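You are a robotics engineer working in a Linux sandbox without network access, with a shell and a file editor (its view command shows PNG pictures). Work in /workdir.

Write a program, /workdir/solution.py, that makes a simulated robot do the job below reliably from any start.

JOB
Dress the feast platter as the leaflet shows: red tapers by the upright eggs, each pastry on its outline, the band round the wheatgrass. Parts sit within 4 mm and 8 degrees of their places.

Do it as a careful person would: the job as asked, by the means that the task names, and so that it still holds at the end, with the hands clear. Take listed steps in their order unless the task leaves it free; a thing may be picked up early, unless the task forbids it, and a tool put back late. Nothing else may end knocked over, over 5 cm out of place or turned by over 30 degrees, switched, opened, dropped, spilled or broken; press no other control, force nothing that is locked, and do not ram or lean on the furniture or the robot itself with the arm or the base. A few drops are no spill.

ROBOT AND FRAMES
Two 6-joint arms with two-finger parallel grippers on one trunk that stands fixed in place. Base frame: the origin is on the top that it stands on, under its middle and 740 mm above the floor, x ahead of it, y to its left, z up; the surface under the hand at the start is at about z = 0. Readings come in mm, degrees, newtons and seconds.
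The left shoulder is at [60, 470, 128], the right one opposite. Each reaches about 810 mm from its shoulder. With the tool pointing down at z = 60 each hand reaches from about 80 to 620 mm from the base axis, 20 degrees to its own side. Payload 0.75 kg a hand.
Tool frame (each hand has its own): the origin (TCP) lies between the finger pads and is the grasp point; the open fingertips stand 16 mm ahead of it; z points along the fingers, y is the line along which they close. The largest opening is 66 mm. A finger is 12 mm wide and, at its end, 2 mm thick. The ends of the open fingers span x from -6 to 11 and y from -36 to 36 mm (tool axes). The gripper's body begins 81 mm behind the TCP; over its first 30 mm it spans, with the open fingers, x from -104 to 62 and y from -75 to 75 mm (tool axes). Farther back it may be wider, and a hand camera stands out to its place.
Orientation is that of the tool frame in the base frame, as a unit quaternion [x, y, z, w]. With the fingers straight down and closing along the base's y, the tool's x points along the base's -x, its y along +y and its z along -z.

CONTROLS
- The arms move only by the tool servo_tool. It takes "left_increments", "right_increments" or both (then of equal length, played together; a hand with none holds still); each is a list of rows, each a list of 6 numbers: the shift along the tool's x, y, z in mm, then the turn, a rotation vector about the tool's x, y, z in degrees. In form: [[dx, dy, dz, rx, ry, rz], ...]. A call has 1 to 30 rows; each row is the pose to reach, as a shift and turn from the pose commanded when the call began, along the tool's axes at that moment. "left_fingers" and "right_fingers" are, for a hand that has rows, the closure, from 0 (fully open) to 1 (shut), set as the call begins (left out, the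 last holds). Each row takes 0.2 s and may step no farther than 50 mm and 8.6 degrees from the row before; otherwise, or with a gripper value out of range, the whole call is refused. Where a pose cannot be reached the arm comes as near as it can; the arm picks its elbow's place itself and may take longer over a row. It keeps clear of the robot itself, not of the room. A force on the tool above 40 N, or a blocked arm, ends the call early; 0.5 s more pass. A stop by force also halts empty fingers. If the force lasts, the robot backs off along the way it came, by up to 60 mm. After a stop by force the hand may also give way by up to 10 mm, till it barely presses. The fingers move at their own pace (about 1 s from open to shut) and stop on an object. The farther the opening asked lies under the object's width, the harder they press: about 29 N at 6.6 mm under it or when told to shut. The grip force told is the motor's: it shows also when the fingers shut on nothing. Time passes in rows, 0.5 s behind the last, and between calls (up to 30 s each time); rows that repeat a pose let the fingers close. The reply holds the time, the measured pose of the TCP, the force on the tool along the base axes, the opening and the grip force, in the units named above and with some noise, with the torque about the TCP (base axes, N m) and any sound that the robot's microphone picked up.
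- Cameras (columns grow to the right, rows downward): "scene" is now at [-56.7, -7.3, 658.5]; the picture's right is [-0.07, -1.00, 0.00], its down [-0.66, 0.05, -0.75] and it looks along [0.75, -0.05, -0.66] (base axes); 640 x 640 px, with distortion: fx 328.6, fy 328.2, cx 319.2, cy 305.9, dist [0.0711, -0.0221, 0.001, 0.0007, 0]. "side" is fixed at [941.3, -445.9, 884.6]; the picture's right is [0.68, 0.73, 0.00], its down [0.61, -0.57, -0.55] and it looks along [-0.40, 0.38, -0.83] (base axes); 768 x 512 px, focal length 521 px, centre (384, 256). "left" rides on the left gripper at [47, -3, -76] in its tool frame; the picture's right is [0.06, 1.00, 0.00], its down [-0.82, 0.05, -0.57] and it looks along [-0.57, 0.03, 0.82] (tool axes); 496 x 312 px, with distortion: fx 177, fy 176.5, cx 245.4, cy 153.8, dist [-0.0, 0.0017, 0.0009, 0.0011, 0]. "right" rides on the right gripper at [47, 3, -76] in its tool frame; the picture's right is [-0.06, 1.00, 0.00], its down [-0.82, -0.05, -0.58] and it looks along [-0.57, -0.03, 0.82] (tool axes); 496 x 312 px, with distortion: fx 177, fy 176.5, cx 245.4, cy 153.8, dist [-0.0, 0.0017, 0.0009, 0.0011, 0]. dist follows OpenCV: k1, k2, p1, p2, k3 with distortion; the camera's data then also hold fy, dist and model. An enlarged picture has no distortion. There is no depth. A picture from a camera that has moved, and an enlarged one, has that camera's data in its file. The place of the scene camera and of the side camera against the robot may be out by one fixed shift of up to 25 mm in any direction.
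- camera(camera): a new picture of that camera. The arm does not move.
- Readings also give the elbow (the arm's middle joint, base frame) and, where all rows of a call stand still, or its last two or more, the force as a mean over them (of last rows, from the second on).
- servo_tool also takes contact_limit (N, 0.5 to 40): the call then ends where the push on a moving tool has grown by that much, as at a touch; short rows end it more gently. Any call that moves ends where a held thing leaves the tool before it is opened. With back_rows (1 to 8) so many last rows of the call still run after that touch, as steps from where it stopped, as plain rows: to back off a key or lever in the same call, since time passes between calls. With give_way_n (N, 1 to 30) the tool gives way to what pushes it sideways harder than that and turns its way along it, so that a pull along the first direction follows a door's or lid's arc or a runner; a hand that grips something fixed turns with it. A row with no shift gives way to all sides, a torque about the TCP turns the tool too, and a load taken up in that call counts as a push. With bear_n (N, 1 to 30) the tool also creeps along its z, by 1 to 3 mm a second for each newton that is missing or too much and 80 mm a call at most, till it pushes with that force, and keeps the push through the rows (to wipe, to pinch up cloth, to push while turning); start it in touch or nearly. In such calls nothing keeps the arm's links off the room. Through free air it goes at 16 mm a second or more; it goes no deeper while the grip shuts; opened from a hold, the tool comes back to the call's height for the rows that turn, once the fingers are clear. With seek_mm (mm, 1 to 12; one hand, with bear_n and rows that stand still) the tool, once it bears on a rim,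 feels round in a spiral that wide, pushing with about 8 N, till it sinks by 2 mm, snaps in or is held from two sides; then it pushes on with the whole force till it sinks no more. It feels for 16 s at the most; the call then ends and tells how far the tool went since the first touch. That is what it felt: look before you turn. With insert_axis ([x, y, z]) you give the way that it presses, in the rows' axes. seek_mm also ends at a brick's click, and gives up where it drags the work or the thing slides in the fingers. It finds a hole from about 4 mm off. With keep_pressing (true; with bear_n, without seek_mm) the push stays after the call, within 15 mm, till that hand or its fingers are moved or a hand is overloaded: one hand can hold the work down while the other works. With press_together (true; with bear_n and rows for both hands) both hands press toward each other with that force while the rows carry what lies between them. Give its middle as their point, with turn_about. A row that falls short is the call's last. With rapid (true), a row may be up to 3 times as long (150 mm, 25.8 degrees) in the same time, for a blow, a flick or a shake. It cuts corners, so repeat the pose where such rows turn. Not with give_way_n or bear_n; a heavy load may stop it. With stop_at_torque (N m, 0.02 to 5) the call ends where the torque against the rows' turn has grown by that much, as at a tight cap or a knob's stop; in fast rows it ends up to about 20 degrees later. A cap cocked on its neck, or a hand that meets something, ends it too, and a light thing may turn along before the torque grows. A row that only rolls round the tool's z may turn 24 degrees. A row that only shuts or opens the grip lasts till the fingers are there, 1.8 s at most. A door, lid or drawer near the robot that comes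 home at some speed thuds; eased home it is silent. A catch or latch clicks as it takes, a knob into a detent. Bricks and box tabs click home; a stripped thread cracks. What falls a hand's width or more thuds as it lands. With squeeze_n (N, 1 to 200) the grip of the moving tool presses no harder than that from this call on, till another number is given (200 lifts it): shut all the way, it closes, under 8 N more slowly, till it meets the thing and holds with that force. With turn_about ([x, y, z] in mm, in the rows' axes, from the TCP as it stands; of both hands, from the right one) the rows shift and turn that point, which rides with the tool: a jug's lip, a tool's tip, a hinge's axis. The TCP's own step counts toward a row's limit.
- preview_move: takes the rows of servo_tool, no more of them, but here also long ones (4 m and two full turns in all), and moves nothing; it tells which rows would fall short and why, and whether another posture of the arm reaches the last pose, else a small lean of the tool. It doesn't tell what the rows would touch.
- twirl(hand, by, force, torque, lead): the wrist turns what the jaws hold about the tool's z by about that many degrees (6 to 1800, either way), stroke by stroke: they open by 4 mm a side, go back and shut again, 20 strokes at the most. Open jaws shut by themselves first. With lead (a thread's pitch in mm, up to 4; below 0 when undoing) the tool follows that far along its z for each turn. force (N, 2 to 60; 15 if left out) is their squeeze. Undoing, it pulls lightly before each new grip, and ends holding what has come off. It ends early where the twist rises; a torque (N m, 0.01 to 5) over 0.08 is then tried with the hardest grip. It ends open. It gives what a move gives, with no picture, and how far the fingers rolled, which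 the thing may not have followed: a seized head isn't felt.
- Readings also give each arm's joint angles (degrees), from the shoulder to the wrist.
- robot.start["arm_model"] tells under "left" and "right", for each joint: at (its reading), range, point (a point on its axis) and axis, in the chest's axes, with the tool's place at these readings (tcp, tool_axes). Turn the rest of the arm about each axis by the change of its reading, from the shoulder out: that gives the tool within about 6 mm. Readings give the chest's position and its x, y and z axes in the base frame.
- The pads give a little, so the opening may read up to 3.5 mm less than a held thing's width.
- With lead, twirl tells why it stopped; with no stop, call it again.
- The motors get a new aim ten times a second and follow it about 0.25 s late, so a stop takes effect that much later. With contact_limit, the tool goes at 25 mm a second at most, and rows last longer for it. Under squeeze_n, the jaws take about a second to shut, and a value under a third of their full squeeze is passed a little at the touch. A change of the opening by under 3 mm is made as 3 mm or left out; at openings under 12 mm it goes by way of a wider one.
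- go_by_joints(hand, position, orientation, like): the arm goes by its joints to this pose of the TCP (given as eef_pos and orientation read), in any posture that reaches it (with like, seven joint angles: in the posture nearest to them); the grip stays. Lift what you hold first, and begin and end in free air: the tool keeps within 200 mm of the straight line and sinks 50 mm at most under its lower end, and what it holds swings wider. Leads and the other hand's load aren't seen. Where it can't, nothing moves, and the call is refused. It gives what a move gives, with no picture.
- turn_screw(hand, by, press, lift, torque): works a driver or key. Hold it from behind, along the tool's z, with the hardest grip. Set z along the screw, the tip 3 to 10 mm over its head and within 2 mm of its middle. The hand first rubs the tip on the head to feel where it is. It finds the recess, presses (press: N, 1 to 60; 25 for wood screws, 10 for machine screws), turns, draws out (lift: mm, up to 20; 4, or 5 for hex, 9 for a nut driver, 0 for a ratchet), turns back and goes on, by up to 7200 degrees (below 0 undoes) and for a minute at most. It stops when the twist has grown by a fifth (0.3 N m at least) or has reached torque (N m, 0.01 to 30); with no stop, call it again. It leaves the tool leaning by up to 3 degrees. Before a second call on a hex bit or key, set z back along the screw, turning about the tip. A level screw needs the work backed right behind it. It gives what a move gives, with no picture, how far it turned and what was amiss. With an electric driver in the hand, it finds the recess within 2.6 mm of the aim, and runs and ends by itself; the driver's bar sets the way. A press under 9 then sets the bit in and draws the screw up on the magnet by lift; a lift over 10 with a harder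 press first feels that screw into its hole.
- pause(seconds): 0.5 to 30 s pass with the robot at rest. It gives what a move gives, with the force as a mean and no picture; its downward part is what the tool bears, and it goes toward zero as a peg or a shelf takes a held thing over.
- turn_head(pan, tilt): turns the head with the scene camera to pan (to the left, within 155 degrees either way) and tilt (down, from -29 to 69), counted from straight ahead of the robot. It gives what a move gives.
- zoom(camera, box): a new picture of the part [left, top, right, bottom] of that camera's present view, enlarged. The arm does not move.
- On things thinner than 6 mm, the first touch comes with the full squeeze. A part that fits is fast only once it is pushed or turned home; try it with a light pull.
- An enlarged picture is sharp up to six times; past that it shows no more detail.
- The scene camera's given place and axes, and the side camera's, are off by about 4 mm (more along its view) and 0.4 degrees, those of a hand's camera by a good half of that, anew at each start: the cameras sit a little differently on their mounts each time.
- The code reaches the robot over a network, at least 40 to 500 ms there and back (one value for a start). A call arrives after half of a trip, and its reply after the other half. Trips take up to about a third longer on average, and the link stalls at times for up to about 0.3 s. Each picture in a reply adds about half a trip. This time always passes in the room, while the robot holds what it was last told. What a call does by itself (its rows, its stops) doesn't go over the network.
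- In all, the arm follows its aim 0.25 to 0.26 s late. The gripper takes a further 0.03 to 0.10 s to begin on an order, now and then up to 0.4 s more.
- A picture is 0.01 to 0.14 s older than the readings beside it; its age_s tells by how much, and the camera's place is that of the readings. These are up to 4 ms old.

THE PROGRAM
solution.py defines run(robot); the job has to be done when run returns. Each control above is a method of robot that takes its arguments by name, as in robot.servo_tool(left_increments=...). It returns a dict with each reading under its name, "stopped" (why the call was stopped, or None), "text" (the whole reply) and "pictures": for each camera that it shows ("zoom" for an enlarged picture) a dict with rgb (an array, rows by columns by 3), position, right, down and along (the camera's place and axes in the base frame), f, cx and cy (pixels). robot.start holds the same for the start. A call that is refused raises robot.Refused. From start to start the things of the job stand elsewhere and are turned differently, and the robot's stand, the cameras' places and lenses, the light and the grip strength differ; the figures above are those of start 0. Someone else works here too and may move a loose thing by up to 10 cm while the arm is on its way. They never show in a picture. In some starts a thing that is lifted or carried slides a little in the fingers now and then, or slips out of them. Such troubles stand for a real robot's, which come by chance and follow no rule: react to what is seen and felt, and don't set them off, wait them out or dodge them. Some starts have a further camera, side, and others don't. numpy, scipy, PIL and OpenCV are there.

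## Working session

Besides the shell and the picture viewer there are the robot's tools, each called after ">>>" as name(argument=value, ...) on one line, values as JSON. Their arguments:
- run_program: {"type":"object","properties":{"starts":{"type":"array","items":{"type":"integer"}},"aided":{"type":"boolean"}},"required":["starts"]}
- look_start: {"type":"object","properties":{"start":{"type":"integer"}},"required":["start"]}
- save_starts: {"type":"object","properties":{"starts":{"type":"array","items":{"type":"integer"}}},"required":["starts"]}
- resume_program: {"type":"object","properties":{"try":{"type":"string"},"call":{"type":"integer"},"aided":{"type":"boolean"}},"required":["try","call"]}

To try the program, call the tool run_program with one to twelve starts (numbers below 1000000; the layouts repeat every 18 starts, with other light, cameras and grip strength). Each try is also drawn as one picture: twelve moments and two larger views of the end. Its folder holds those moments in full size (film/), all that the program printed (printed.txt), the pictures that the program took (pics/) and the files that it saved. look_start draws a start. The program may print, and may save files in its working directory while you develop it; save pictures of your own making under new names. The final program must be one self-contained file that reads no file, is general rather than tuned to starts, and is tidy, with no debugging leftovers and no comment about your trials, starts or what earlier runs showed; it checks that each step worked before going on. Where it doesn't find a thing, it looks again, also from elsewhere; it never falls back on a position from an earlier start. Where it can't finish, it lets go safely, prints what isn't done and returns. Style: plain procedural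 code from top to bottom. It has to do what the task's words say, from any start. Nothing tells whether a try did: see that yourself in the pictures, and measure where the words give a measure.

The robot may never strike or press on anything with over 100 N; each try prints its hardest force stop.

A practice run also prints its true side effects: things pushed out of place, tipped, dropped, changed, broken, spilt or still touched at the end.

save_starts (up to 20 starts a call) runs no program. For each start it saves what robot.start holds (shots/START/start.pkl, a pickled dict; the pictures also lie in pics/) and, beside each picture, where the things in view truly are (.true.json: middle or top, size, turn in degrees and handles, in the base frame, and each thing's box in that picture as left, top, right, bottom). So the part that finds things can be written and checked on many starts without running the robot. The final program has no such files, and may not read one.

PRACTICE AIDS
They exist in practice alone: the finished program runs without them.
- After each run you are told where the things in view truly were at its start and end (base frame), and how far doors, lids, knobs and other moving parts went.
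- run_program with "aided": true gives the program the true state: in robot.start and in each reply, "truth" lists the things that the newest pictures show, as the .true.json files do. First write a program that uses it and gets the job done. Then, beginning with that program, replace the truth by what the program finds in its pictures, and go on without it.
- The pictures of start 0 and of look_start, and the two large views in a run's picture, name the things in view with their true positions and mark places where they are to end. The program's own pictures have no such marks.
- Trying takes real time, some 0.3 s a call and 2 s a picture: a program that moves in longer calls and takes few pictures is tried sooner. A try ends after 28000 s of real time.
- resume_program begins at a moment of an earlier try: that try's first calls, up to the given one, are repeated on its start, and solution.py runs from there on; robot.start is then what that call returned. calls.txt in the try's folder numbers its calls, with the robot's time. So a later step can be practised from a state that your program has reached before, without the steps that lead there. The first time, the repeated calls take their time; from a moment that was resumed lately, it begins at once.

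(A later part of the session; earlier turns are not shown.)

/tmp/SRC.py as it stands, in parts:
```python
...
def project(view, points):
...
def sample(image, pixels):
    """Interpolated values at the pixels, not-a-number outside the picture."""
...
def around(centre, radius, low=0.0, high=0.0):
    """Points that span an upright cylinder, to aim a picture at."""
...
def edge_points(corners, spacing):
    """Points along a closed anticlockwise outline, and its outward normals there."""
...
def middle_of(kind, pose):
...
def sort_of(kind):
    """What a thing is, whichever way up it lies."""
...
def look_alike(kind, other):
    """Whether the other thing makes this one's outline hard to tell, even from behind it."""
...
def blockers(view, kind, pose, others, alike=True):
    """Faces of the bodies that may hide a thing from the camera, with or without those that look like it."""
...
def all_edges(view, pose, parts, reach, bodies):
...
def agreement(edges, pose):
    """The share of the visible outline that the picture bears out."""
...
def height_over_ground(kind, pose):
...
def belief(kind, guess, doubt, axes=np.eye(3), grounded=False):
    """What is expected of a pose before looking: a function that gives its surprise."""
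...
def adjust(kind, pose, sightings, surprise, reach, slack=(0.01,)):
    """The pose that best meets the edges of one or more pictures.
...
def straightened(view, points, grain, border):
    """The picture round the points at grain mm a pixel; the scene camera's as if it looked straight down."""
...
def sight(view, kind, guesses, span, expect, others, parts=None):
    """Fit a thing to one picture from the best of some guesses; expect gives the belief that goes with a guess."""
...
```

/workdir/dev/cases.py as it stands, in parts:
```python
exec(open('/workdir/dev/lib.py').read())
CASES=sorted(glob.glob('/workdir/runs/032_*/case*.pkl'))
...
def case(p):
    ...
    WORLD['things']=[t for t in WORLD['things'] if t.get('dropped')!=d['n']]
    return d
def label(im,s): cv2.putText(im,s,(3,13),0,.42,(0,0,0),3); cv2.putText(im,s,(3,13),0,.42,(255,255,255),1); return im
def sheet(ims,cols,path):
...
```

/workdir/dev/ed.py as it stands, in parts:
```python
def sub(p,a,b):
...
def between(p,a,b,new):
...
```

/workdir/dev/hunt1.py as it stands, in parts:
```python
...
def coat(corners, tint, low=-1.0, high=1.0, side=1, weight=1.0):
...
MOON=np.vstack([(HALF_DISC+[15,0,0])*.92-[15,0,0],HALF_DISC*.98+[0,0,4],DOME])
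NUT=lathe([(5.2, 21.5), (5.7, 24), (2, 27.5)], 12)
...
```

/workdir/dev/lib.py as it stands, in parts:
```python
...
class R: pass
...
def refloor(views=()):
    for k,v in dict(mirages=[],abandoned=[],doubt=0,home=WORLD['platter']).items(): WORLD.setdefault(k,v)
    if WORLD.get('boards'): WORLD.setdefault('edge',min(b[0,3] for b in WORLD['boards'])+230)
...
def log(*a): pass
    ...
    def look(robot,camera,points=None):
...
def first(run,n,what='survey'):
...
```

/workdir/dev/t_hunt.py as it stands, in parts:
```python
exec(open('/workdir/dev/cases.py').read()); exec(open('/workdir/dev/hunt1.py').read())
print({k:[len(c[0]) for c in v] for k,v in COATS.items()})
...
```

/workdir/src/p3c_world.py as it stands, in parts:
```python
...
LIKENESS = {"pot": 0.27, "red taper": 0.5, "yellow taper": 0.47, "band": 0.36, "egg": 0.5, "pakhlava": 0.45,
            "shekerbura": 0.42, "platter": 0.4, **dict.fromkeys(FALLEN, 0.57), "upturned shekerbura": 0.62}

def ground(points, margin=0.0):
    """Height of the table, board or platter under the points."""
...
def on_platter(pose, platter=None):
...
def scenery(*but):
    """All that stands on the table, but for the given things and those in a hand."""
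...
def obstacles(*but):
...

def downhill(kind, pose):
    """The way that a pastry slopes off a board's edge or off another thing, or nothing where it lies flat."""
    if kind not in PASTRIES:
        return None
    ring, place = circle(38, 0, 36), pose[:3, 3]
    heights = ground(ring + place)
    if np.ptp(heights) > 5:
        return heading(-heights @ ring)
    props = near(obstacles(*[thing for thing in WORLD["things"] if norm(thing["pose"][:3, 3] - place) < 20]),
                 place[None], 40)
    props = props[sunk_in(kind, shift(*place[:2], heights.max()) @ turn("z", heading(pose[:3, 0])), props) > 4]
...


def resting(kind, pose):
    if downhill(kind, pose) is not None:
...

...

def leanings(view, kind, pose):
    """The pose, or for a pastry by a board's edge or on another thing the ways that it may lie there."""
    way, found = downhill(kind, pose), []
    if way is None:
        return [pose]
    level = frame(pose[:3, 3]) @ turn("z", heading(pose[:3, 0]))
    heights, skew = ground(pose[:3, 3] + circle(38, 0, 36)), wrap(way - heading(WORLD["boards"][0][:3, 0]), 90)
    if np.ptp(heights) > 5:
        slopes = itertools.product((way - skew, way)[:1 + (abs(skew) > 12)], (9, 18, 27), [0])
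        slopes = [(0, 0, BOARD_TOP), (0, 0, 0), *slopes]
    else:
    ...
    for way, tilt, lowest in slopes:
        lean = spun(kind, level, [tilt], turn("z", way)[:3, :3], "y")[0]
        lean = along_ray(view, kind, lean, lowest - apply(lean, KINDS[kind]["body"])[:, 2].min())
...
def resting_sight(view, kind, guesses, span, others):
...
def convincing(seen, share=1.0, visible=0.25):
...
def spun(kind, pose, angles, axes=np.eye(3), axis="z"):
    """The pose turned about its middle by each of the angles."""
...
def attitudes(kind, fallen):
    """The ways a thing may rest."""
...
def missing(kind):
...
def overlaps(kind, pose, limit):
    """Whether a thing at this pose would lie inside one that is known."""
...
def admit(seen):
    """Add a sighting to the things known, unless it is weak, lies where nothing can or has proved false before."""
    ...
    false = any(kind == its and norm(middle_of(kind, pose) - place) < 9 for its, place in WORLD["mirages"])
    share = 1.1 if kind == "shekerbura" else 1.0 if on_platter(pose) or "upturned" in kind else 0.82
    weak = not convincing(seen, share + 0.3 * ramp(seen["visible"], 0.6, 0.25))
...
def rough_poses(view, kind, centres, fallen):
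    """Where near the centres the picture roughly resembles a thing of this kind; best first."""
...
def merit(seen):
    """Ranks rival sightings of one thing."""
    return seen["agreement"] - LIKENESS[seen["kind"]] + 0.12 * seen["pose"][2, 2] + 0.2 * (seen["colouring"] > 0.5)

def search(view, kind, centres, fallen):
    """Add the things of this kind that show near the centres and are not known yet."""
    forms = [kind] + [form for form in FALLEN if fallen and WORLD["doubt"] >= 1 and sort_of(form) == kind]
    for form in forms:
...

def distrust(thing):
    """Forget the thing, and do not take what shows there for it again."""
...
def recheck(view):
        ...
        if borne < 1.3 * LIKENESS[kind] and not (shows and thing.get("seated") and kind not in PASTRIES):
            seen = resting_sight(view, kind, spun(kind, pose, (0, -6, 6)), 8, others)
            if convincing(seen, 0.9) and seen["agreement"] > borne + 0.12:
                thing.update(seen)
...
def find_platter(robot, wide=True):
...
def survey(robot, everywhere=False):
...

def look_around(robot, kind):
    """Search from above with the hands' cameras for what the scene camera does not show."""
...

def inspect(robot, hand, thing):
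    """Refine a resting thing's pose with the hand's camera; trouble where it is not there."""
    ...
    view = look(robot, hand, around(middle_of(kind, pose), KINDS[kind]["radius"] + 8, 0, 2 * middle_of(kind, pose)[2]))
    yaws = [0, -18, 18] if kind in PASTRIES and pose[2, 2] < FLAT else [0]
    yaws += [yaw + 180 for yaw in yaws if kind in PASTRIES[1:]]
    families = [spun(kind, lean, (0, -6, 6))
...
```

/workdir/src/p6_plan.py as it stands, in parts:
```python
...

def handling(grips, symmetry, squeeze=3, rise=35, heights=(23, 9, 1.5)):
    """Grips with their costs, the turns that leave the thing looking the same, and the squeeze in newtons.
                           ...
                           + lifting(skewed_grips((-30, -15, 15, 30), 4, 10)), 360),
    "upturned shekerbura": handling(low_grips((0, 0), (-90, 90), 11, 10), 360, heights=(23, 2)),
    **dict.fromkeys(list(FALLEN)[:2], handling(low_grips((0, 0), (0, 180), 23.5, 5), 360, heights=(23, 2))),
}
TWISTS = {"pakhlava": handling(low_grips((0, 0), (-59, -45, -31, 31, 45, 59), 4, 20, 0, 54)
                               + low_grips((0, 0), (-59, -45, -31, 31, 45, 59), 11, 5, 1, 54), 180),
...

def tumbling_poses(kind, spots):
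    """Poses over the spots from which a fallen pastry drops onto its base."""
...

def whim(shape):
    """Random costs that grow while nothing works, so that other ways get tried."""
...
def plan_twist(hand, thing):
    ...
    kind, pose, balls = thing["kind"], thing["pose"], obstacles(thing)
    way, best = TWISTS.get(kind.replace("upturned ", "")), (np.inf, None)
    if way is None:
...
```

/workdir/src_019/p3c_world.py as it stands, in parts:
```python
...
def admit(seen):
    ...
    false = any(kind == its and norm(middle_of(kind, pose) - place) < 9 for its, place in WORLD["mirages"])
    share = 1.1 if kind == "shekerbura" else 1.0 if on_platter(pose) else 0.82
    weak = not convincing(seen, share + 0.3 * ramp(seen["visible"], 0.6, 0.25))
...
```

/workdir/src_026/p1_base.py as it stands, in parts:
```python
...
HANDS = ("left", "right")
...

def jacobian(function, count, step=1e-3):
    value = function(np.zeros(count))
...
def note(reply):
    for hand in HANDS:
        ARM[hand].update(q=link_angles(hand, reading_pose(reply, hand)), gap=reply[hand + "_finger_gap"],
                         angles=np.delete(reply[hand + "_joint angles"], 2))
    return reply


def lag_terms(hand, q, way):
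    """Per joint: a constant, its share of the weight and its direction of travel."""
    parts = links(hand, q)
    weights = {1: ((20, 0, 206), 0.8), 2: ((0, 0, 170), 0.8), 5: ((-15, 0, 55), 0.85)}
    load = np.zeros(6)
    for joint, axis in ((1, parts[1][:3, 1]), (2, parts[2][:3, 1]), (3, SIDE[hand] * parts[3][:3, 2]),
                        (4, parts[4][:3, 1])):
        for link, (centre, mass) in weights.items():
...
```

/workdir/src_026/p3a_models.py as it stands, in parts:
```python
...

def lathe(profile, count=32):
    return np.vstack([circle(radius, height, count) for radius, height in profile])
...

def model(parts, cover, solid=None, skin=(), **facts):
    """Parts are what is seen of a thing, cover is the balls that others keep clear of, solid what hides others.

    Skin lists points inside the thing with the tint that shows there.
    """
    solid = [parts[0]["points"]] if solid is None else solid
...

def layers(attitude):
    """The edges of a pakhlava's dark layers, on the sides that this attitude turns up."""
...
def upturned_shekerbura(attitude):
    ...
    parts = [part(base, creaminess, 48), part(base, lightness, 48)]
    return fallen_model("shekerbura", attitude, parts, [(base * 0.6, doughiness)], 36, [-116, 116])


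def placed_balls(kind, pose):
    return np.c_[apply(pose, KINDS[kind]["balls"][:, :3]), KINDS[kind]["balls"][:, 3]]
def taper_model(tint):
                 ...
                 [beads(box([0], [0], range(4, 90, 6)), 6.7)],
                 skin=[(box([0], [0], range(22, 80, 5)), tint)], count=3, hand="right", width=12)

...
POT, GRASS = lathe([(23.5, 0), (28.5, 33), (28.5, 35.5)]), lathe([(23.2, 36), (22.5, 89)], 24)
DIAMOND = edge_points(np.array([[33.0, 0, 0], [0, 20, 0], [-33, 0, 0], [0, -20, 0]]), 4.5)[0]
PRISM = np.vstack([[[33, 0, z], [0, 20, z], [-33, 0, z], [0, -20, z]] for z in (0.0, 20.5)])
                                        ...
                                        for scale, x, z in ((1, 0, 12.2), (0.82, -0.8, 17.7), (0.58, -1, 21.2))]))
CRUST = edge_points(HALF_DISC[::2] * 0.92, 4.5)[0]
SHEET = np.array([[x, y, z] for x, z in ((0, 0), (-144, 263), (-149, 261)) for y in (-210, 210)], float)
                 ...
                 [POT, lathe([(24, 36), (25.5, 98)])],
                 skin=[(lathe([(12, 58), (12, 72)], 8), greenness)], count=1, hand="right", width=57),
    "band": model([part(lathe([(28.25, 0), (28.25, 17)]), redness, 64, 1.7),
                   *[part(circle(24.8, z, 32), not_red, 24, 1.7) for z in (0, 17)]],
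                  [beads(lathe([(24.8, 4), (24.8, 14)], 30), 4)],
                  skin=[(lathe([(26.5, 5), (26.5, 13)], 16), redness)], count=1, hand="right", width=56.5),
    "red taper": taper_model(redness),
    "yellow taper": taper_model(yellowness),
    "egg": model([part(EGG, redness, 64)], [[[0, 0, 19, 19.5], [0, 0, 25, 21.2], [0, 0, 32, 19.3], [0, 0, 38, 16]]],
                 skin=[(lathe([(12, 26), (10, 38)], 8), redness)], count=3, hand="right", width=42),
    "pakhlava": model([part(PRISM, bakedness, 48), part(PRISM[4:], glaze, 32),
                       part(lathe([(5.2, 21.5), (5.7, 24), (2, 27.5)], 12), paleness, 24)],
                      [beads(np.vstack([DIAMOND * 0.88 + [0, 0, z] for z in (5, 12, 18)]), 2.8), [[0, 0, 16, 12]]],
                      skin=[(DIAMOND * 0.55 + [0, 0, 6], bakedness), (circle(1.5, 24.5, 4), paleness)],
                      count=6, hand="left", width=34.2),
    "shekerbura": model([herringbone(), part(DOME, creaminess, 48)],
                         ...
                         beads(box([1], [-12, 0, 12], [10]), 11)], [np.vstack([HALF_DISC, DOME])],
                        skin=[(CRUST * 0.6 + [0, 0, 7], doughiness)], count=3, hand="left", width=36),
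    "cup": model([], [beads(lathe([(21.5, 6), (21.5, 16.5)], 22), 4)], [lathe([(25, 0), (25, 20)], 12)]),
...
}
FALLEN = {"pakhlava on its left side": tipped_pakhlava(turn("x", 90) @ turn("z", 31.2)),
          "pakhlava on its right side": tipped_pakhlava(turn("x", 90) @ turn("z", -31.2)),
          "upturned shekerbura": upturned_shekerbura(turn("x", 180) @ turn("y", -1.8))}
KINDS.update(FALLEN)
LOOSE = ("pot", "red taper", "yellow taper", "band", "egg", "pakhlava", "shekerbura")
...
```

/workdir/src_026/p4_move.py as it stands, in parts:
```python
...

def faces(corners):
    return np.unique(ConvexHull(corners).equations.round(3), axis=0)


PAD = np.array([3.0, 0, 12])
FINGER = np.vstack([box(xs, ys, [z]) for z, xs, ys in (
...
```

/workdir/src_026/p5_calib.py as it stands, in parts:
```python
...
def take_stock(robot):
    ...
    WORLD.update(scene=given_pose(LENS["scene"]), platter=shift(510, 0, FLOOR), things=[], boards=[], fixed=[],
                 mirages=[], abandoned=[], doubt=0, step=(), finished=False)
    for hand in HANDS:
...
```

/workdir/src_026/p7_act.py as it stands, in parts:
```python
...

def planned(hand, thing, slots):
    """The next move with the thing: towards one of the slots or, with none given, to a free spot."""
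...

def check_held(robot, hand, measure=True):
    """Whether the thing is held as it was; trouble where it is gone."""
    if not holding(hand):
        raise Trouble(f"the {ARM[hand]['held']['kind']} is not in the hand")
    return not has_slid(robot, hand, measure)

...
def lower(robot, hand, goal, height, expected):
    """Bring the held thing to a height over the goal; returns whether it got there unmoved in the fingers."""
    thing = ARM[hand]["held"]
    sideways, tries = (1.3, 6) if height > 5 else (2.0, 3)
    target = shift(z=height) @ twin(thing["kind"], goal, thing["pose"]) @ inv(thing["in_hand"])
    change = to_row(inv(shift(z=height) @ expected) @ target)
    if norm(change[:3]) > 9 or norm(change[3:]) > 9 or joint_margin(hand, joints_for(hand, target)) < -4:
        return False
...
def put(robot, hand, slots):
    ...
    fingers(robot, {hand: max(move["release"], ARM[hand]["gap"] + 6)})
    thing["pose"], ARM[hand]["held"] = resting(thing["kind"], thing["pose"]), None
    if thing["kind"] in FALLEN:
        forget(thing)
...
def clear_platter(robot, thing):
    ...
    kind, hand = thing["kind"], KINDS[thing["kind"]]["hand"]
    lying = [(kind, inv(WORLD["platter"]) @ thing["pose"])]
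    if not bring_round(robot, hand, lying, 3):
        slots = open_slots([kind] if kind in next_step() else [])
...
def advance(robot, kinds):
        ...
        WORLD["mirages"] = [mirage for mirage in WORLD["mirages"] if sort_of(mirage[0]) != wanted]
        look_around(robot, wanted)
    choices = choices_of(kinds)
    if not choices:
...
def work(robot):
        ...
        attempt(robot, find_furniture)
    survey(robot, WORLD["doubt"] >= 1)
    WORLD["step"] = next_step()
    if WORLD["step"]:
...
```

View /tmp/c.png

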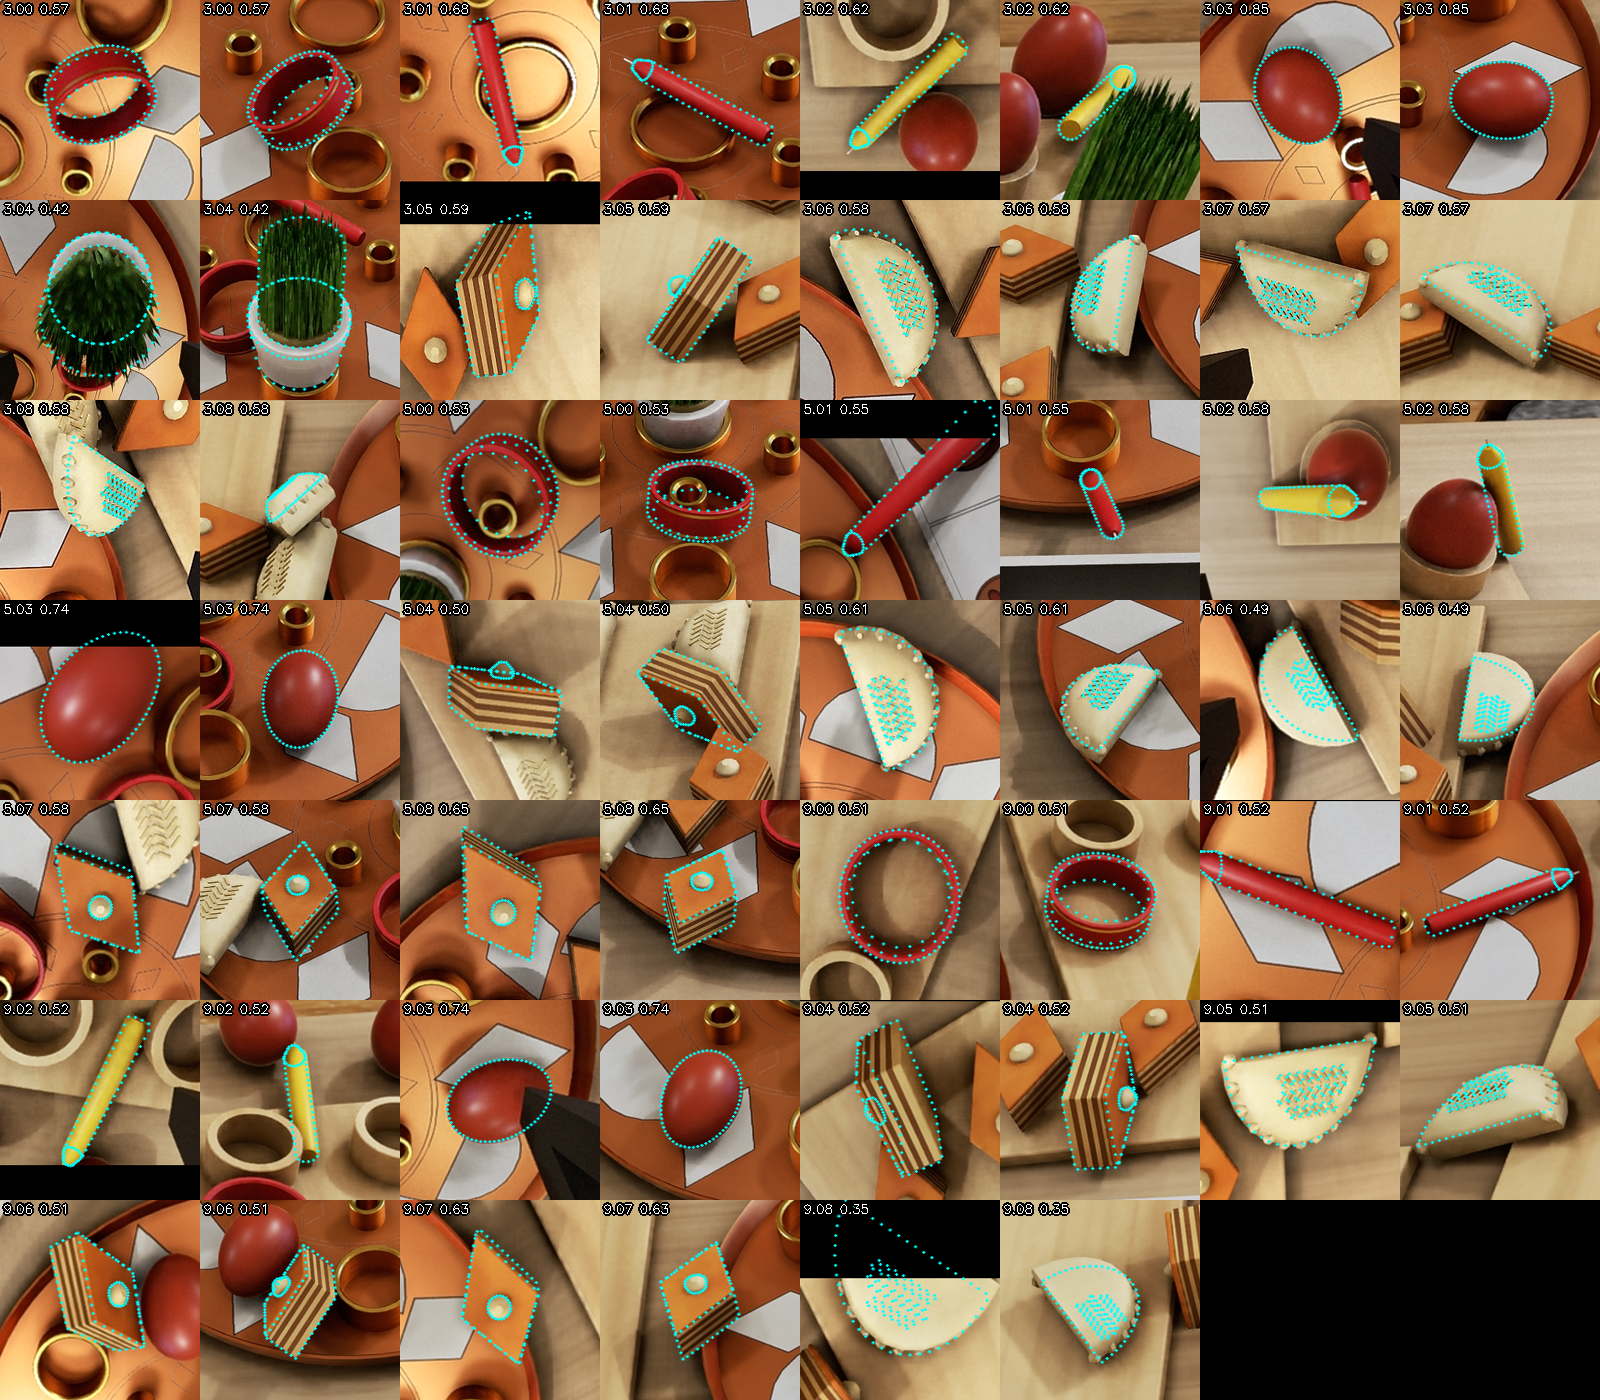

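```bash
cd /workdir && python3 - <<'EOF'
exec(open('/workdir/dev/ed.py').read())
# geometry
sub('src/p4_move.py','''def faces(corners):
    return np.unique(ConvexHull(corners).equations.round(3), axis=0)


PAD =''','''PAD =''')
sub('src/p1_base.py','''def jacobian(''','''def faces(corners):
    return np.unique(ConvexHull(corners).equations.round(3), axis=0)


def jacobian(''')
M='src/p3a_models.py'
sub(M,'''def lathe(''','''def raw_dough(colours):
    return ramp(hue(colours), 0.42, 0.78) * ramp(saturation(colours), 0.7, 0.55) * ramp(colours[..., 0], 40, 80)


def sameness(lines):
    """Falls off along each line of colours as they come to differ from its first."""
    shades = np.log(np.maximum(lines, 0) + 25)
    return -2 * norm(shades - shades[:, :1], axis=-1)


def morphed(values, operation):
    return cv2.morphologyEx(values, operation, np.ones((5, 5), np.uint8))


def stripiness(image):
    """High on a pakhlava's layers, in a picture of one mm a pixel."""
    shade = np.log(image[..., 1] + 25)
    return ramp(morphed(morphed(shade, cv2.MORPH_CLOSE) - morphed(shade, cv2.MORPH_OPEN), cv2.MORPH_OPEN), 0.1, 0.3)


def pinched_dough(image):
    """High on a shekerbura's pattern, in a picture of one mm a pixel."""
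    grooves = morphed(np.log(image[..., 2] + 25), cv2.MORPH_BLACKHAT)
    return raw_dough(image) * ramp(cv2.blur(np.minimum(grooves, 0.15), (7, 7)), 0.03, 0.07)


def smooth_dough(image):
    return raw_dough(image) - pinched_dough(image)


def lathe(''')
sub(M,'''def model(parts,''','''def coat(corners, tint, low=-1.0, high=1.0, density=1.0, side=1):
    """Points spread over a convex body where its normal rises by low to high, with their normals and their tint."""
    planes, size = faces(corners), np.ptp(corners, axis=0)
    points = corners.min(0) + size * (np.outer(np.arange(size.prod() * density // 100), [0.8192, 0.671, 0.5497]) % 1)
    depths = points @ planes[:, :3].T + planes[:, 3]
    normals, depth = planes[depths.argmax(1), :3], depths.max(1)
    keep = (np.abs(depth + 1) < 1) & (low <= normals[:, 2]) & (normals[:, 2] <= high)
    return (points - depth[:, None] * normals)[keep], side * normals[keep], tint


def model(parts,''')
sub(M,'''    Skin lists points inside the thing with the tint that shows there.
''','''    Skin lists points inside the thing with the tint that shows there; coats tell its look from all sides.
''')
between(M,'def layers(attitude):','def placed_balls','''def layers():
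    """The edges of the dark layers on a pakhlava's four sides."""
    edges = list(itertools.product(range(-15, 16, 10), enumerate((3.6, 6.5, 9, 11.6, 13.9, 16.6))))
    normals = np.array([[0.0, 0, k % 2 * 2 - 1] for _, (k, _) in edges])
    return [part(np.array([middle + np.cross([0, 0, step], facing) + [0, 0, z] for step, (_, z) in edges]),
                 darkness, None, 1.1, normals, facing) for middle, facing in zip(*edge_points(PRISM[:4], 38))]


def flat_face(corners, tint, up):
    points, normals = edge_points(corners, 5)
    return part(points, tint, normals=normals, facing=(0, 0, up))


''')
sub(M,'''skin=[(box([0], [0], range(22, 80, 5)), tint)], count=3, hand="right", width=12)''','''skin=[(box([0], [0], range(22, 80, 5)), tint)], coats=[coat(stick, tint)],
                 count=3, hand="right", width=12)''')
sub(M,'''DIAMOND = edge_points''','''BAND, NUT = lathe([(28.25, 0), (28.25, 17)]), lathe([(5.2, 21.5), (5.7, 24), (2, 27.5)], 12)
DIAMOND = edge_points''')
sub(M,'''CRUST = edge''','''MOON = np.vstack([HALF_DISC * 0.92 - [1.2, 0, 0], HALF_DISC * 0.98 + [0, 0, 4], DOME])
CRUST = edge''')
sub(M,'''greenness)], count=1, hand="right", width=57),
    "band": model([part(lathe([(28.25, 0), (28.25, 17)]), redness, 64, 1.7),
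                   *[part(circle(24.8, z, 32), not_red, 24, 1.7) for z in (0, 17)]],''','''greenness)],
                 coats=[coat(POT, whiteness, -1, 0.5, 0.5), coat(GRASS, greenness, -0.5, 1, 0.5)],
                 count=1, hand="right", width=57),
    "band": model([part(BAND, redness, 64, 1.7), *[part(circle(24.8, z, 32), not_red, 24, 1.7) for z in (0, 17)]],''')
sub(M,'''redness)], count=1, hand="right", width=56.5),''','''redness)],
                  coats=[coat(BAND, redness, -0.5, 0.5, side=side) for side in (1, -1)],
                  count=1, hand="right", width=56.5),''')
sub(M,'''redness)], count=3, hand="right", width=42),
    "pakhlava": model([part(PRISM, bakedness, 48), part(PRISM[4:], glaze, 32),
                       part(lathe([(5.2, 21.5), (5.7, 24), (2, 27.5)], 12), paleness, 24)],''','''redness)], coats=[coat(EGG, redness)],
                 count=3, hand="right", width=42),
    "pakhlava": model([part(PRISM, bakedness, 48), part(PRISM[4:], glaze, 32), part(NUT, paleness, 24)],''')
sub(M,'''                      count=6,''','''                      coats=[coat(PRISM, stripiness, -0.5, 0.5), coat(PRISM, glaze, 0.5),
                             coat(PRISM, doughiness, -1, -0.5, 0.6), coat(NUT, paleness, -0.5, 1, 4)],
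                      count=6,''')
sub(M,'''doughiness)], count=3, hand="left", width=36),''','''doughiness)],
                        coats=[coat(MOON, raw_dough, -0.9), coat(MOON, smooth_dough, -1, -0.9),
                               coat(box((-8, 9), (-15, 15), (10, 21.4)), pinched_dough, 0.5, 1, 1.5)],
                        count=3, hand="left", width=36),''')
between(M,'FALLEN = {','KINDS.update','''ALL_ROUND = {"pakhlava": [part(PRISM, bakedness, 40), flat_face(PRISM[4:], glaze, 1),
                          flat_face(PRISM[:4], creaminess, -1), part(NUT, paleness, 16), *layers()],
             "shekerbura": [herringbone(), part(MOON, raw_dough, 48), part(MOON, sameness, 48),
                            part(MOON[MOON[:, 0] < -14], sameness, 32)]}
# A fallen pastry counts as overturned when it is taken by its sides, as upended when by its top and base.
FALLEN = {f"{how} {sort}": dict(KINDS[sort], sort=sort, parts=parts, skin=(), width=width)
          for sort, parts in ALL_ROUND.items() for how, width in (("overturned", KINDS[sort]["width"]), ("upended", 21))}
''')
W='src/p3c_world.py'
sub(W,'''"platter": 0.4, **dict.fromkeys(FALLEN, 0.57), "upturned shekerbura": 0.62}''','''"platter": 0.4, **dict.fromkeys(FALLEN, 0.4)}''')
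between(W,'def downhill(','def resting(','''def downhill(kind, pose):
    """The way that a pastry may slope off a board's edge, or nothing where the ground is flat."""
    if kind not in PASTRIES:
        return None
    ring = circle(38, 0, 36)
    heights = ground(ring + pose[:3, 3])
    return heading(-heights @ ring) if np.ptp(heights) > 5 else None


''')
between(W,'def leanings(','        lean = spun(kind, level','''def leanings(view, kind, pose):
    """The pose, or for a pastry by a board's edge the ways that it may lie there."""
    way, found = downhill(kind, pose), []
    if way is None:
        return [pose]
    level = frame(pose[:3, 3]) @ turn("z", heading(pose[:3, 0]))
    skew = wrap(way - heading(WORLD["boards"][0][:3, 0]), 90)
    slopes = itertools.product((way - skew, way)[:1 + (abs(skew) > 12)], (9, 18, 27), [0])
    for way, tilt, lowest in [(0, 0, BOARD_TOP), (0, 0, 0), *slopes]:
''')
sub(W,''' if on_platter(pose) or "upturned" in kind else''',''' if on_platter(pose) else''')
sub(W,'''    return seen["agreement"] - LIKENESS[seen["kind"]] + 0.12''','''    return seen["agreement"] + 0.12''')
between(W,'    forms = [kind] + [form for form in FALLEN','def distrust','''    rough, failures = rough_poses(view, kind, centres, fallen), 0
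    while rough and missing(kind) and failures < 4:
        alike = [norm(middle_of(kind, pose) - middle_of(kind, rough[0])) < 14 for pose in rough]
        here, rough = list(itertools.compress(rough, alike)), [pose for pose, same in zip(rough, alike) if not same]
        if overlaps(kind, here[0], 8):
            continue
        if kind in PASTRIES:
            tries = [(spun(kind, lean, range(0, 180 if kind == "pakhlava" else 360, 6), lean[:3, :3]), 13)
                     for lean in leanings(view, kind, here[0])]
        else:
            tries = [(spun(kind, pose, (0, -7, 7)), 5) for upright in (True, False)
                     for pose in [pose for pose in here if (pose[2, 2] > 0.7) == upright][:2]]
        failures += not admit(max((resting_sight(view, kind, *trial, scenery()) for trial in tries), key=merit))


def forget(thing):
    WORLD["things"] = [other for other in WORLD["things"] if other is not thing]
    WORLD["lost"].append((sort_of(thing["kind"]), middle_of(thing["kind"], thing["pose"])))


''')
sub(W,'''            seen = resting_sight(view, kind, spun(kind, pose, (0, -6, 6)), 8, others)
            if convincing(seen, 0.9) and''','''            seen = not thing.get("perched") and resting_sight(view, kind, spun(kind, pose, (0, -6, 6)), 8, others)
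            if seen and convincing(seen, 0.9) and''')
between(W,'def look_around(','def inspect(','')
sub(W,'''    yaws = [0, -18, 18] if''','''    if thing.get("perched"):
        close = sight(view, kind, [pose], 0, lambda guess: belief(kind, guess, [1.5, 1.5, 0.7, 1, 1, 2]), others)
        if close["agreement"] < 0.65 * LIKENESS[kind]:
            distrust(thing)
        thing["pose"] = close["pose"]
        return
    yaws = [0, -18, 18] if''')
sub(W,'''if kind in PASTRIES[1:]]''','''if kind == "shekerbura"]''')
open('/workdir/src/p3d_hunt.py','w').write('''

# ---------------------------------------------------------------- finding what lies anyhow

VOXEL = 4.0


def orientations(kind):
    """Turns about its middle that show a thing from all sides."""
    step = 20 if kind in PASTRIES else 9
    steps = np.arange(41253 // step ** 2)
    axes = turn("z", 137.5 * steps) @ turn("y", np.degrees(np.arccos(1 - 2 * steps / len(steps))))
    spins = turn("z", np.arange(0, {"pakhlava": 180, "shekerbura": 360}.get(kind, 1), step))
    return (axes[:, None] @ spins).reshape(-1, 4, 4) @ frame(-KINDS[kind]["middle"])


def evidence(view, kind, tint, grid):
    """How far the tint stands out at the points of a grid in space, leaving out the look-alikes that are known."""
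    small = straightened(view, box(*zip(grid[0, 0, 0], grid[-1, -1, -1])), 1.0, 0)
    free = np.float32(np.isfinite(small["image"][..., 0]))
    for other in WORLD["things"]:
        if look_alike(kind, other["kind"]):
            pixels = project(small, apply(other["pose"], KINDS[other["kind"]]["body"]))
            cv2.fillConvexPoly(free, cv2.convexHull(np.int32(pixels)), 0)
    values = np.float32(tint(np.nan_to_num(small["image"]))) * free
    usual = cv2.GaussianBlur(values, (0, 0), 22) / (cv2.GaussianBlur(free, (0, 0), 22) + 0.01)
    excess = cv2.GaussianBlur((values - np.maximum(usual + 0.05, 0.35)) * free, (0, 0), 1.5)
    return np.nan_to_num(sample(excess, project(small, grid)))


def free_candidates(views, kind, place):
    """For each way up, the pose near the place where the pictures best show the thing's coats; best first."""
    edge, shape, ways = int(KINDS[kind]["radius"] / VOXEL) + 2, (27, 53, 53), KINDS[kind]["hulls"][0][:, :3]
    z, x, y = np.indices(np.add(shape, 2 * edge)) - edge
    grid = np.stack([x - 26, y - 26, z + 1], -1) * VOXEL + [*place[:2], 0]
    shown = np.float32([np.maximum(unit(view["pose"][:3, 3] - grid[edge + 6]) @ ways.T, 0) for view in views])
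    windows = [sliding_window_view(np.einsum("vxyn,vzxy->nzxy", shown, [evidence(view, kind, tint, grid)
                                                                        for view in views]).copy(), shape, (1, 2, 3))
               for _, _, tint in KINDS[kind]["coats"]]
    middles, found = grid[edge:-edge, edge:-edge, edge:-edge], []
    for pose in orientations(kind):
        score = np.zeros(shape, np.float32)
        score[middles[:, 0, 0, 2] + apply(pose, KINDS[kind]["body"])[:, 2].min() < -3] = -999
        for (points, normals, _), window in zip(KINDS[kind]["coats"], windows):
            cells = np.int32(np.round(apply(pose, points) / VOXEL)) + edge
            for way, (x, y, z) in zip(np.argmax(normals @ pose[:3, :3].T @ ways.T, 1), cells):
                score += window[way, z, x, y]
        found.append((score.max(), frame(middles[np.unravel_index(np.argmax(score), shape)]) @ pose))
    return [pose for _, pose in sorted(found, key=lambda item: -item[0])]


def free_sight(views, kind, pose):
    """Fit a thing to several pictures at once, from a rough pose and whatever it rests on."""
    bodies, parts = [blockers(view, kind, pose, scenery()) for view in views], ALL_ROUND.get(kind, KINDS[kind]["parts"])
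    for reach in (6, 4, 2.5, 1.5, 1.2):
        sightings = [all_edges(view, pose, parts, reach, its) for view, its in zip(views, bodies)]
        pose = adjust(kind, pose, sightings, belief(kind, pose, [4, 4, 4, 8, 8, 8]), reach, [0.5] * len(views))
    clear = np.array([edges["clear"].sum() for edges in sightings])
    borne = clear * [agreement(edges, pose) for edges in sightings]
    share = borne.sum() / max(clear.sum(), 60) + 0.03 * min(0, height_over_ground(kind, pose) + 1.5)
    return dict(kind=kind, pose=pose, agreement=share, worth=(share - 0.2) * clear.sum(),
                view=views[1 + np.argmax(borne[1:])], borne=borne, clear=clear)


def best_free_sight(views, kind, place):
    """The best fit from the likeliest rough poses, either way up, and from jolts of the best fits so far."""
    centre, dice = frame(KINDS[kind]["middle"]), np.random.default_rng(0)
    flips = centre @ turn("x", [0, 180]) @ inv(centre)
    fits = [free_sight(views, kind, pose @ flip) for pose in free_candidates(views, kind, place)[:8] for flip in flips]
    for k in range(40 if kind in PASTRIES else 10):
        fits.sort(key=lambda seen: -seen["worth"])
        jolt = centre @ from_row(dice.normal(0, [2, 2, 2, 7, 7, 7])) @ inv(centre) @ flips[int(k % 5 == 0)]
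        fits.append(free_sight(views, kind, fits[k % 3]["pose"] @ jolt))
    best = max(fits, key=lambda seen: seen["worth"])
    return dict(best, pose=best["pose"] @ flips[int(kind == "band" and best["pose"][2, 2] < 0)])


def views_of(robot, place):
    """Pictures of a place from the nearer hand, over it and to both sides of it, and from the scene camera."""
    hand, span, views = HANDS[int(place[1] < 0)], around(place, 90, 0, 50), []
    over = shift(*place[:2], 145) @ turn("z", heading(place - SHOULDER[hand]))
    for aside in (0, -130, 130):
        if travel(robot, hand, within_reach(hand, over @ pointing_down([20, aside, 0])), 14, must=False):
            views.append(look(robot, hand, span))
    travel(robot, hand, PARK[hand])
    return views + [look(robot, "scene", span)]


def is_perched(kind, pose):
    """Whether a thing at this pose leans on something or lies otherwise than things of its kind do."""
    tilts = [angle_between(way[:3, 2], [0, 0, 1]) for way in [pose, *attitudes(kind, True)]]
    aslant = kind != "egg" and np.abs(np.subtract(tilts[1:], tilts[0])).min() > 4.5
    return aslant or abs(resting(kind, pose)[2, 3] - pose[2, 3]) > 3


def hunt(robot, kind, place):
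    """Look from several sides for a thing that lies anyhow near the place; returns whether it was found."""
    for last in (False, True):
        views = views_of(robot, place)
        seen = len(views) > 1 and best_free_sight(views, kind, place)
        if not seen or seen["agreement"] < 0.25:
            return False
        pose, middle = seen["pose"], middle_of(kind, seen["pose"])
        sure = seen["agreement"] > 0.87 * LIKENESS[kind] and not overlaps(kind, pose, 7)
        if sure and (last or norm((middle - place)[:2]) < 45):
            how = "" if kind not in PASTRIES or pose[2, 2] > 0.75 else "overturned "
            WORLD["things"].append(dict(seen, kind=how + kind, perched=is_perched(kind, pose)))
            return True
        place = middle
    return False


def look_around(robot, kind, place, count):
    """Hunt for a thing at the place, and then at so many of the table's parts, the nearest first."""
    parts = box(WORLD["home"][0, 3] + np.array([-110, 90]), range(-460, 500, 200), [0])
    for spot in [place, *sorted(parts, key=lambda spot: norm(spot - place))[:count]]:
        if not missing(kind) or hunt(robot, kind, spot):
            break
''')
P='src/p6_plan.py'
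between(P,'    "upturned shekerbura": handling(','TWISTS = {','''    "overturned pakhlava": handling(side_grips((0, 0, 10), (-31, 31)), 180, heights=(23, 2)),
    "overturned shekerbura": handling(side_grips((2.8, 0, 6.5), (-90, 90)), 360, heights=(23, 2)),
    "upended pakhlava": handling(face_grips(12, (-90, -59, -30, 0, 30, 59)), 180, heights=(23, 2)),
    "upended shekerbura": handling(face_grips(7, range(0, 360, 45)), 360, heights=(23, 2)),
}
# The ways that a pastry can be tipped and still fall on its base, gentlest first: towards which side, and how far.
TUMBLES = {"pakhlava": ([(0, 0)], [(-59, 43), (59, 43)], [(-31, 58), (31, 58)]),
           "shekerbura": ([(0, 0)], [(side, 43) for side in range(0, 360, 90)], [(-90, 64), (90, 64)])}
''')
sub(P,'''def handling(''','''def side_grips(point, yaws):
    """Grips on a pastry's sides from all round."""
    return [(grip(point, yaw, pitch, roll), (roll / 9) ** 2)
            for yaw, pitch, roll in itertools.product(yaws, range(-180, 180, 6), range(-20, 21, 10))]


def face_grips(radius, yaws):
    """Grips on a pastry's top and base, so far from its middle."""
    return [(turn("z", yaw) @ grip((0, -radius, 10.4), 0, pitch, 90 + roll) @ frame(PAD) @ turn("z", flip) @ frame(-PAD),
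             (roll / 9) ** 2)
            for yaw, pitch, roll, flip in itertools.product(yaws, range(-60, 61, 15), (-10, 0, 10), (0, 180))]


def handling(''')
between(P,'def tumbling_poses(','def whim(','''def tumbling_poses(thing, spots):
    """Lists of poses over the spots in which to let a fallen pastry go; in the last it is tipped as it is now."""
    kind, attitude = thing["kind"], frame(rotation=thing["pose"][:3, :3])
    choices = [[turn("z", side) @ turn("y", tilt) @ turn("z", -side) for side, tilt in tumbles]
               for tumbles in TUMBLES[sort_of(kind)]] + [[attitude]]
    for k, ways in enumerate(choices):
        poses = [spot @ frame(-middle_of(kind, way)) @ way for spot in spots for way in ways]
        yield [shift(z=gap - height_over_ground(kind, pose)) @ pose for pose in poses for gap in (0, 8)[:1 + (k > 1)]]


''')
sub(P,'''TWISTS.get(kind.replace("upturned ", ""))''','''TWISTS.get(sort_of(kind))''')
A='src/p7_act.py'
between(A,'def planned(','def check_held(','''def forms_of(thing):
    """The kinds as which a thing may be taken."""
    sort = sort_of(thing["kind"])
    if not thing.get("perched") or any(ARM[hand]["held"] is thing for hand in HANDS):
        return [thing["kind"]]
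    return [sort] * int(sort not in PASTRIES or thing["pose"][2, 2] > 0.75) + [f for f in FALLEN if sort_of(f) == sort]


def planned(hand, thing, slots):
    """The next move with the thing: towards one of the slots or, with none given, to a free spot."""
    spots = free_spots(hand, forms_of(thing)[-1], obstacles(thing))
    ways = [(kind, [WORLD["platter"] @ slot for slot in slots] or spots) for kind in forms_of(thing) if kind in LOOSE]
    if forms_of(thing)[-1] in FALLEN:
        ways += [(kind, goals) for goals in tumbling_poses(thing, spots) for kind in forms_of(thing) if kind in FALLEN]
    if ARM[hand]["held"] is thing:
        ways.append((thing["kind"], [shift(z=5) @ spot for spot in spots]))
    for thing["kind"], goals in ways:
        move = plan_move(hand, thing, goals)
        if move:
            return move
    move = ARM[hand]["held"] is not thing and plan_twist(hand, thing)
    if not move:
        raise Trouble(f"no way was found to move the {thing['kind']}")
    return move


''')
sub(A,'''    if not holding(hand):
        raise Trouble(f"the {ARM[hand]['held']['kind']} is not in the hand")
    return not has_slid(robot, hand, measure)''','''    thing = ARM[hand]["held"]
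    thing["pose"] = tool(hand) @ thing["in_hand"]
    if not holding(hand):
        raise Trouble(f"the {thing['kind']} is not in the hand")
    return thing["kind"] in FALLEN or not has_slid(robot, hand, measure)''')
sub(A,'''    thing["pose"], ARM[hand]["held"] = resting(thing["kind"], thing["pose"]), None
''','''    thing["pose"], thing["perched"], ARM[hand]["held"] = resting(thing["kind"], thing["pose"]), False, None
''')
sub(A,'''    lying = [(kind, inv(WORLD["platter"]) @ thing["pose"])]
''','''    lying = [(form, inv(WORLD["platter"]) @ thing["pose"]) for form in forms_of(thing)]
''')
sub(A,'''        look_around(robot, wanted)
''','''        look_around(robot, wanted, WORLD["boards"][HANDS.index(KINDS[wanted]["hand"])][:3, 3], 8)
''')
sub(A,'''    for hand in HANDS:
        if ARM[hand]["held"] is not None:
            fingers(robot, {hand: 0})
            if holding(hand):
                attempt(robot, put, hand, [])
        if ARM[hand]["held"] is not None:
            if holding(hand):
                attempt(robot, drop_low, hand)
            forget(ARM[hand]["held"])
            ARM[hand]["held"] = None
        attempt(robot, withdraw, hand)
''','''    for hand in HANDS:
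        thing = ARM[hand]["held"]
        if thing is not None:
            fingers(robot, {hand: 0})
            if holding(hand):
                attempt(robot, put, hand, [])
        if ARM[hand]["held"] is not None:
            if holding(hand):
                attempt(robot, drop_low, hand)
            thing["pose"], ARM[hand]["held"], WORLD["dropped"] = tool(hand) @ thing["in_hand"], None, True
            forget(thing)
        attempt(robot, withdraw, hand)
''')
sub(A,'''    survey(robot, WORLD["doubt"] >= 1)
''','''    if WORLD.pop("dropped", False):
        find_platter(robot)
        hunt(robot, *WORLD["lost"][-1])
    survey(robot, WORLD["doubt"] >= 1)
    while WORLD["lost"]:
        look_around(robot, *WORLD["lost"].pop(), 3)
''')
sub('src/p5_calib.py','mirages=[], abandoned','mirages=[], lost=[], abandoned')
sub('dev/lib.py','dict(mirages=[],','dict(lost=[],mirages=[],')
sub('dev/cases.py',"    return d\ndef label","    refloor(); return d\ndef label")
EOF
./build.sh && python3 dev/lint.py
```

```text
2406 solution.py
unused ['run']
```

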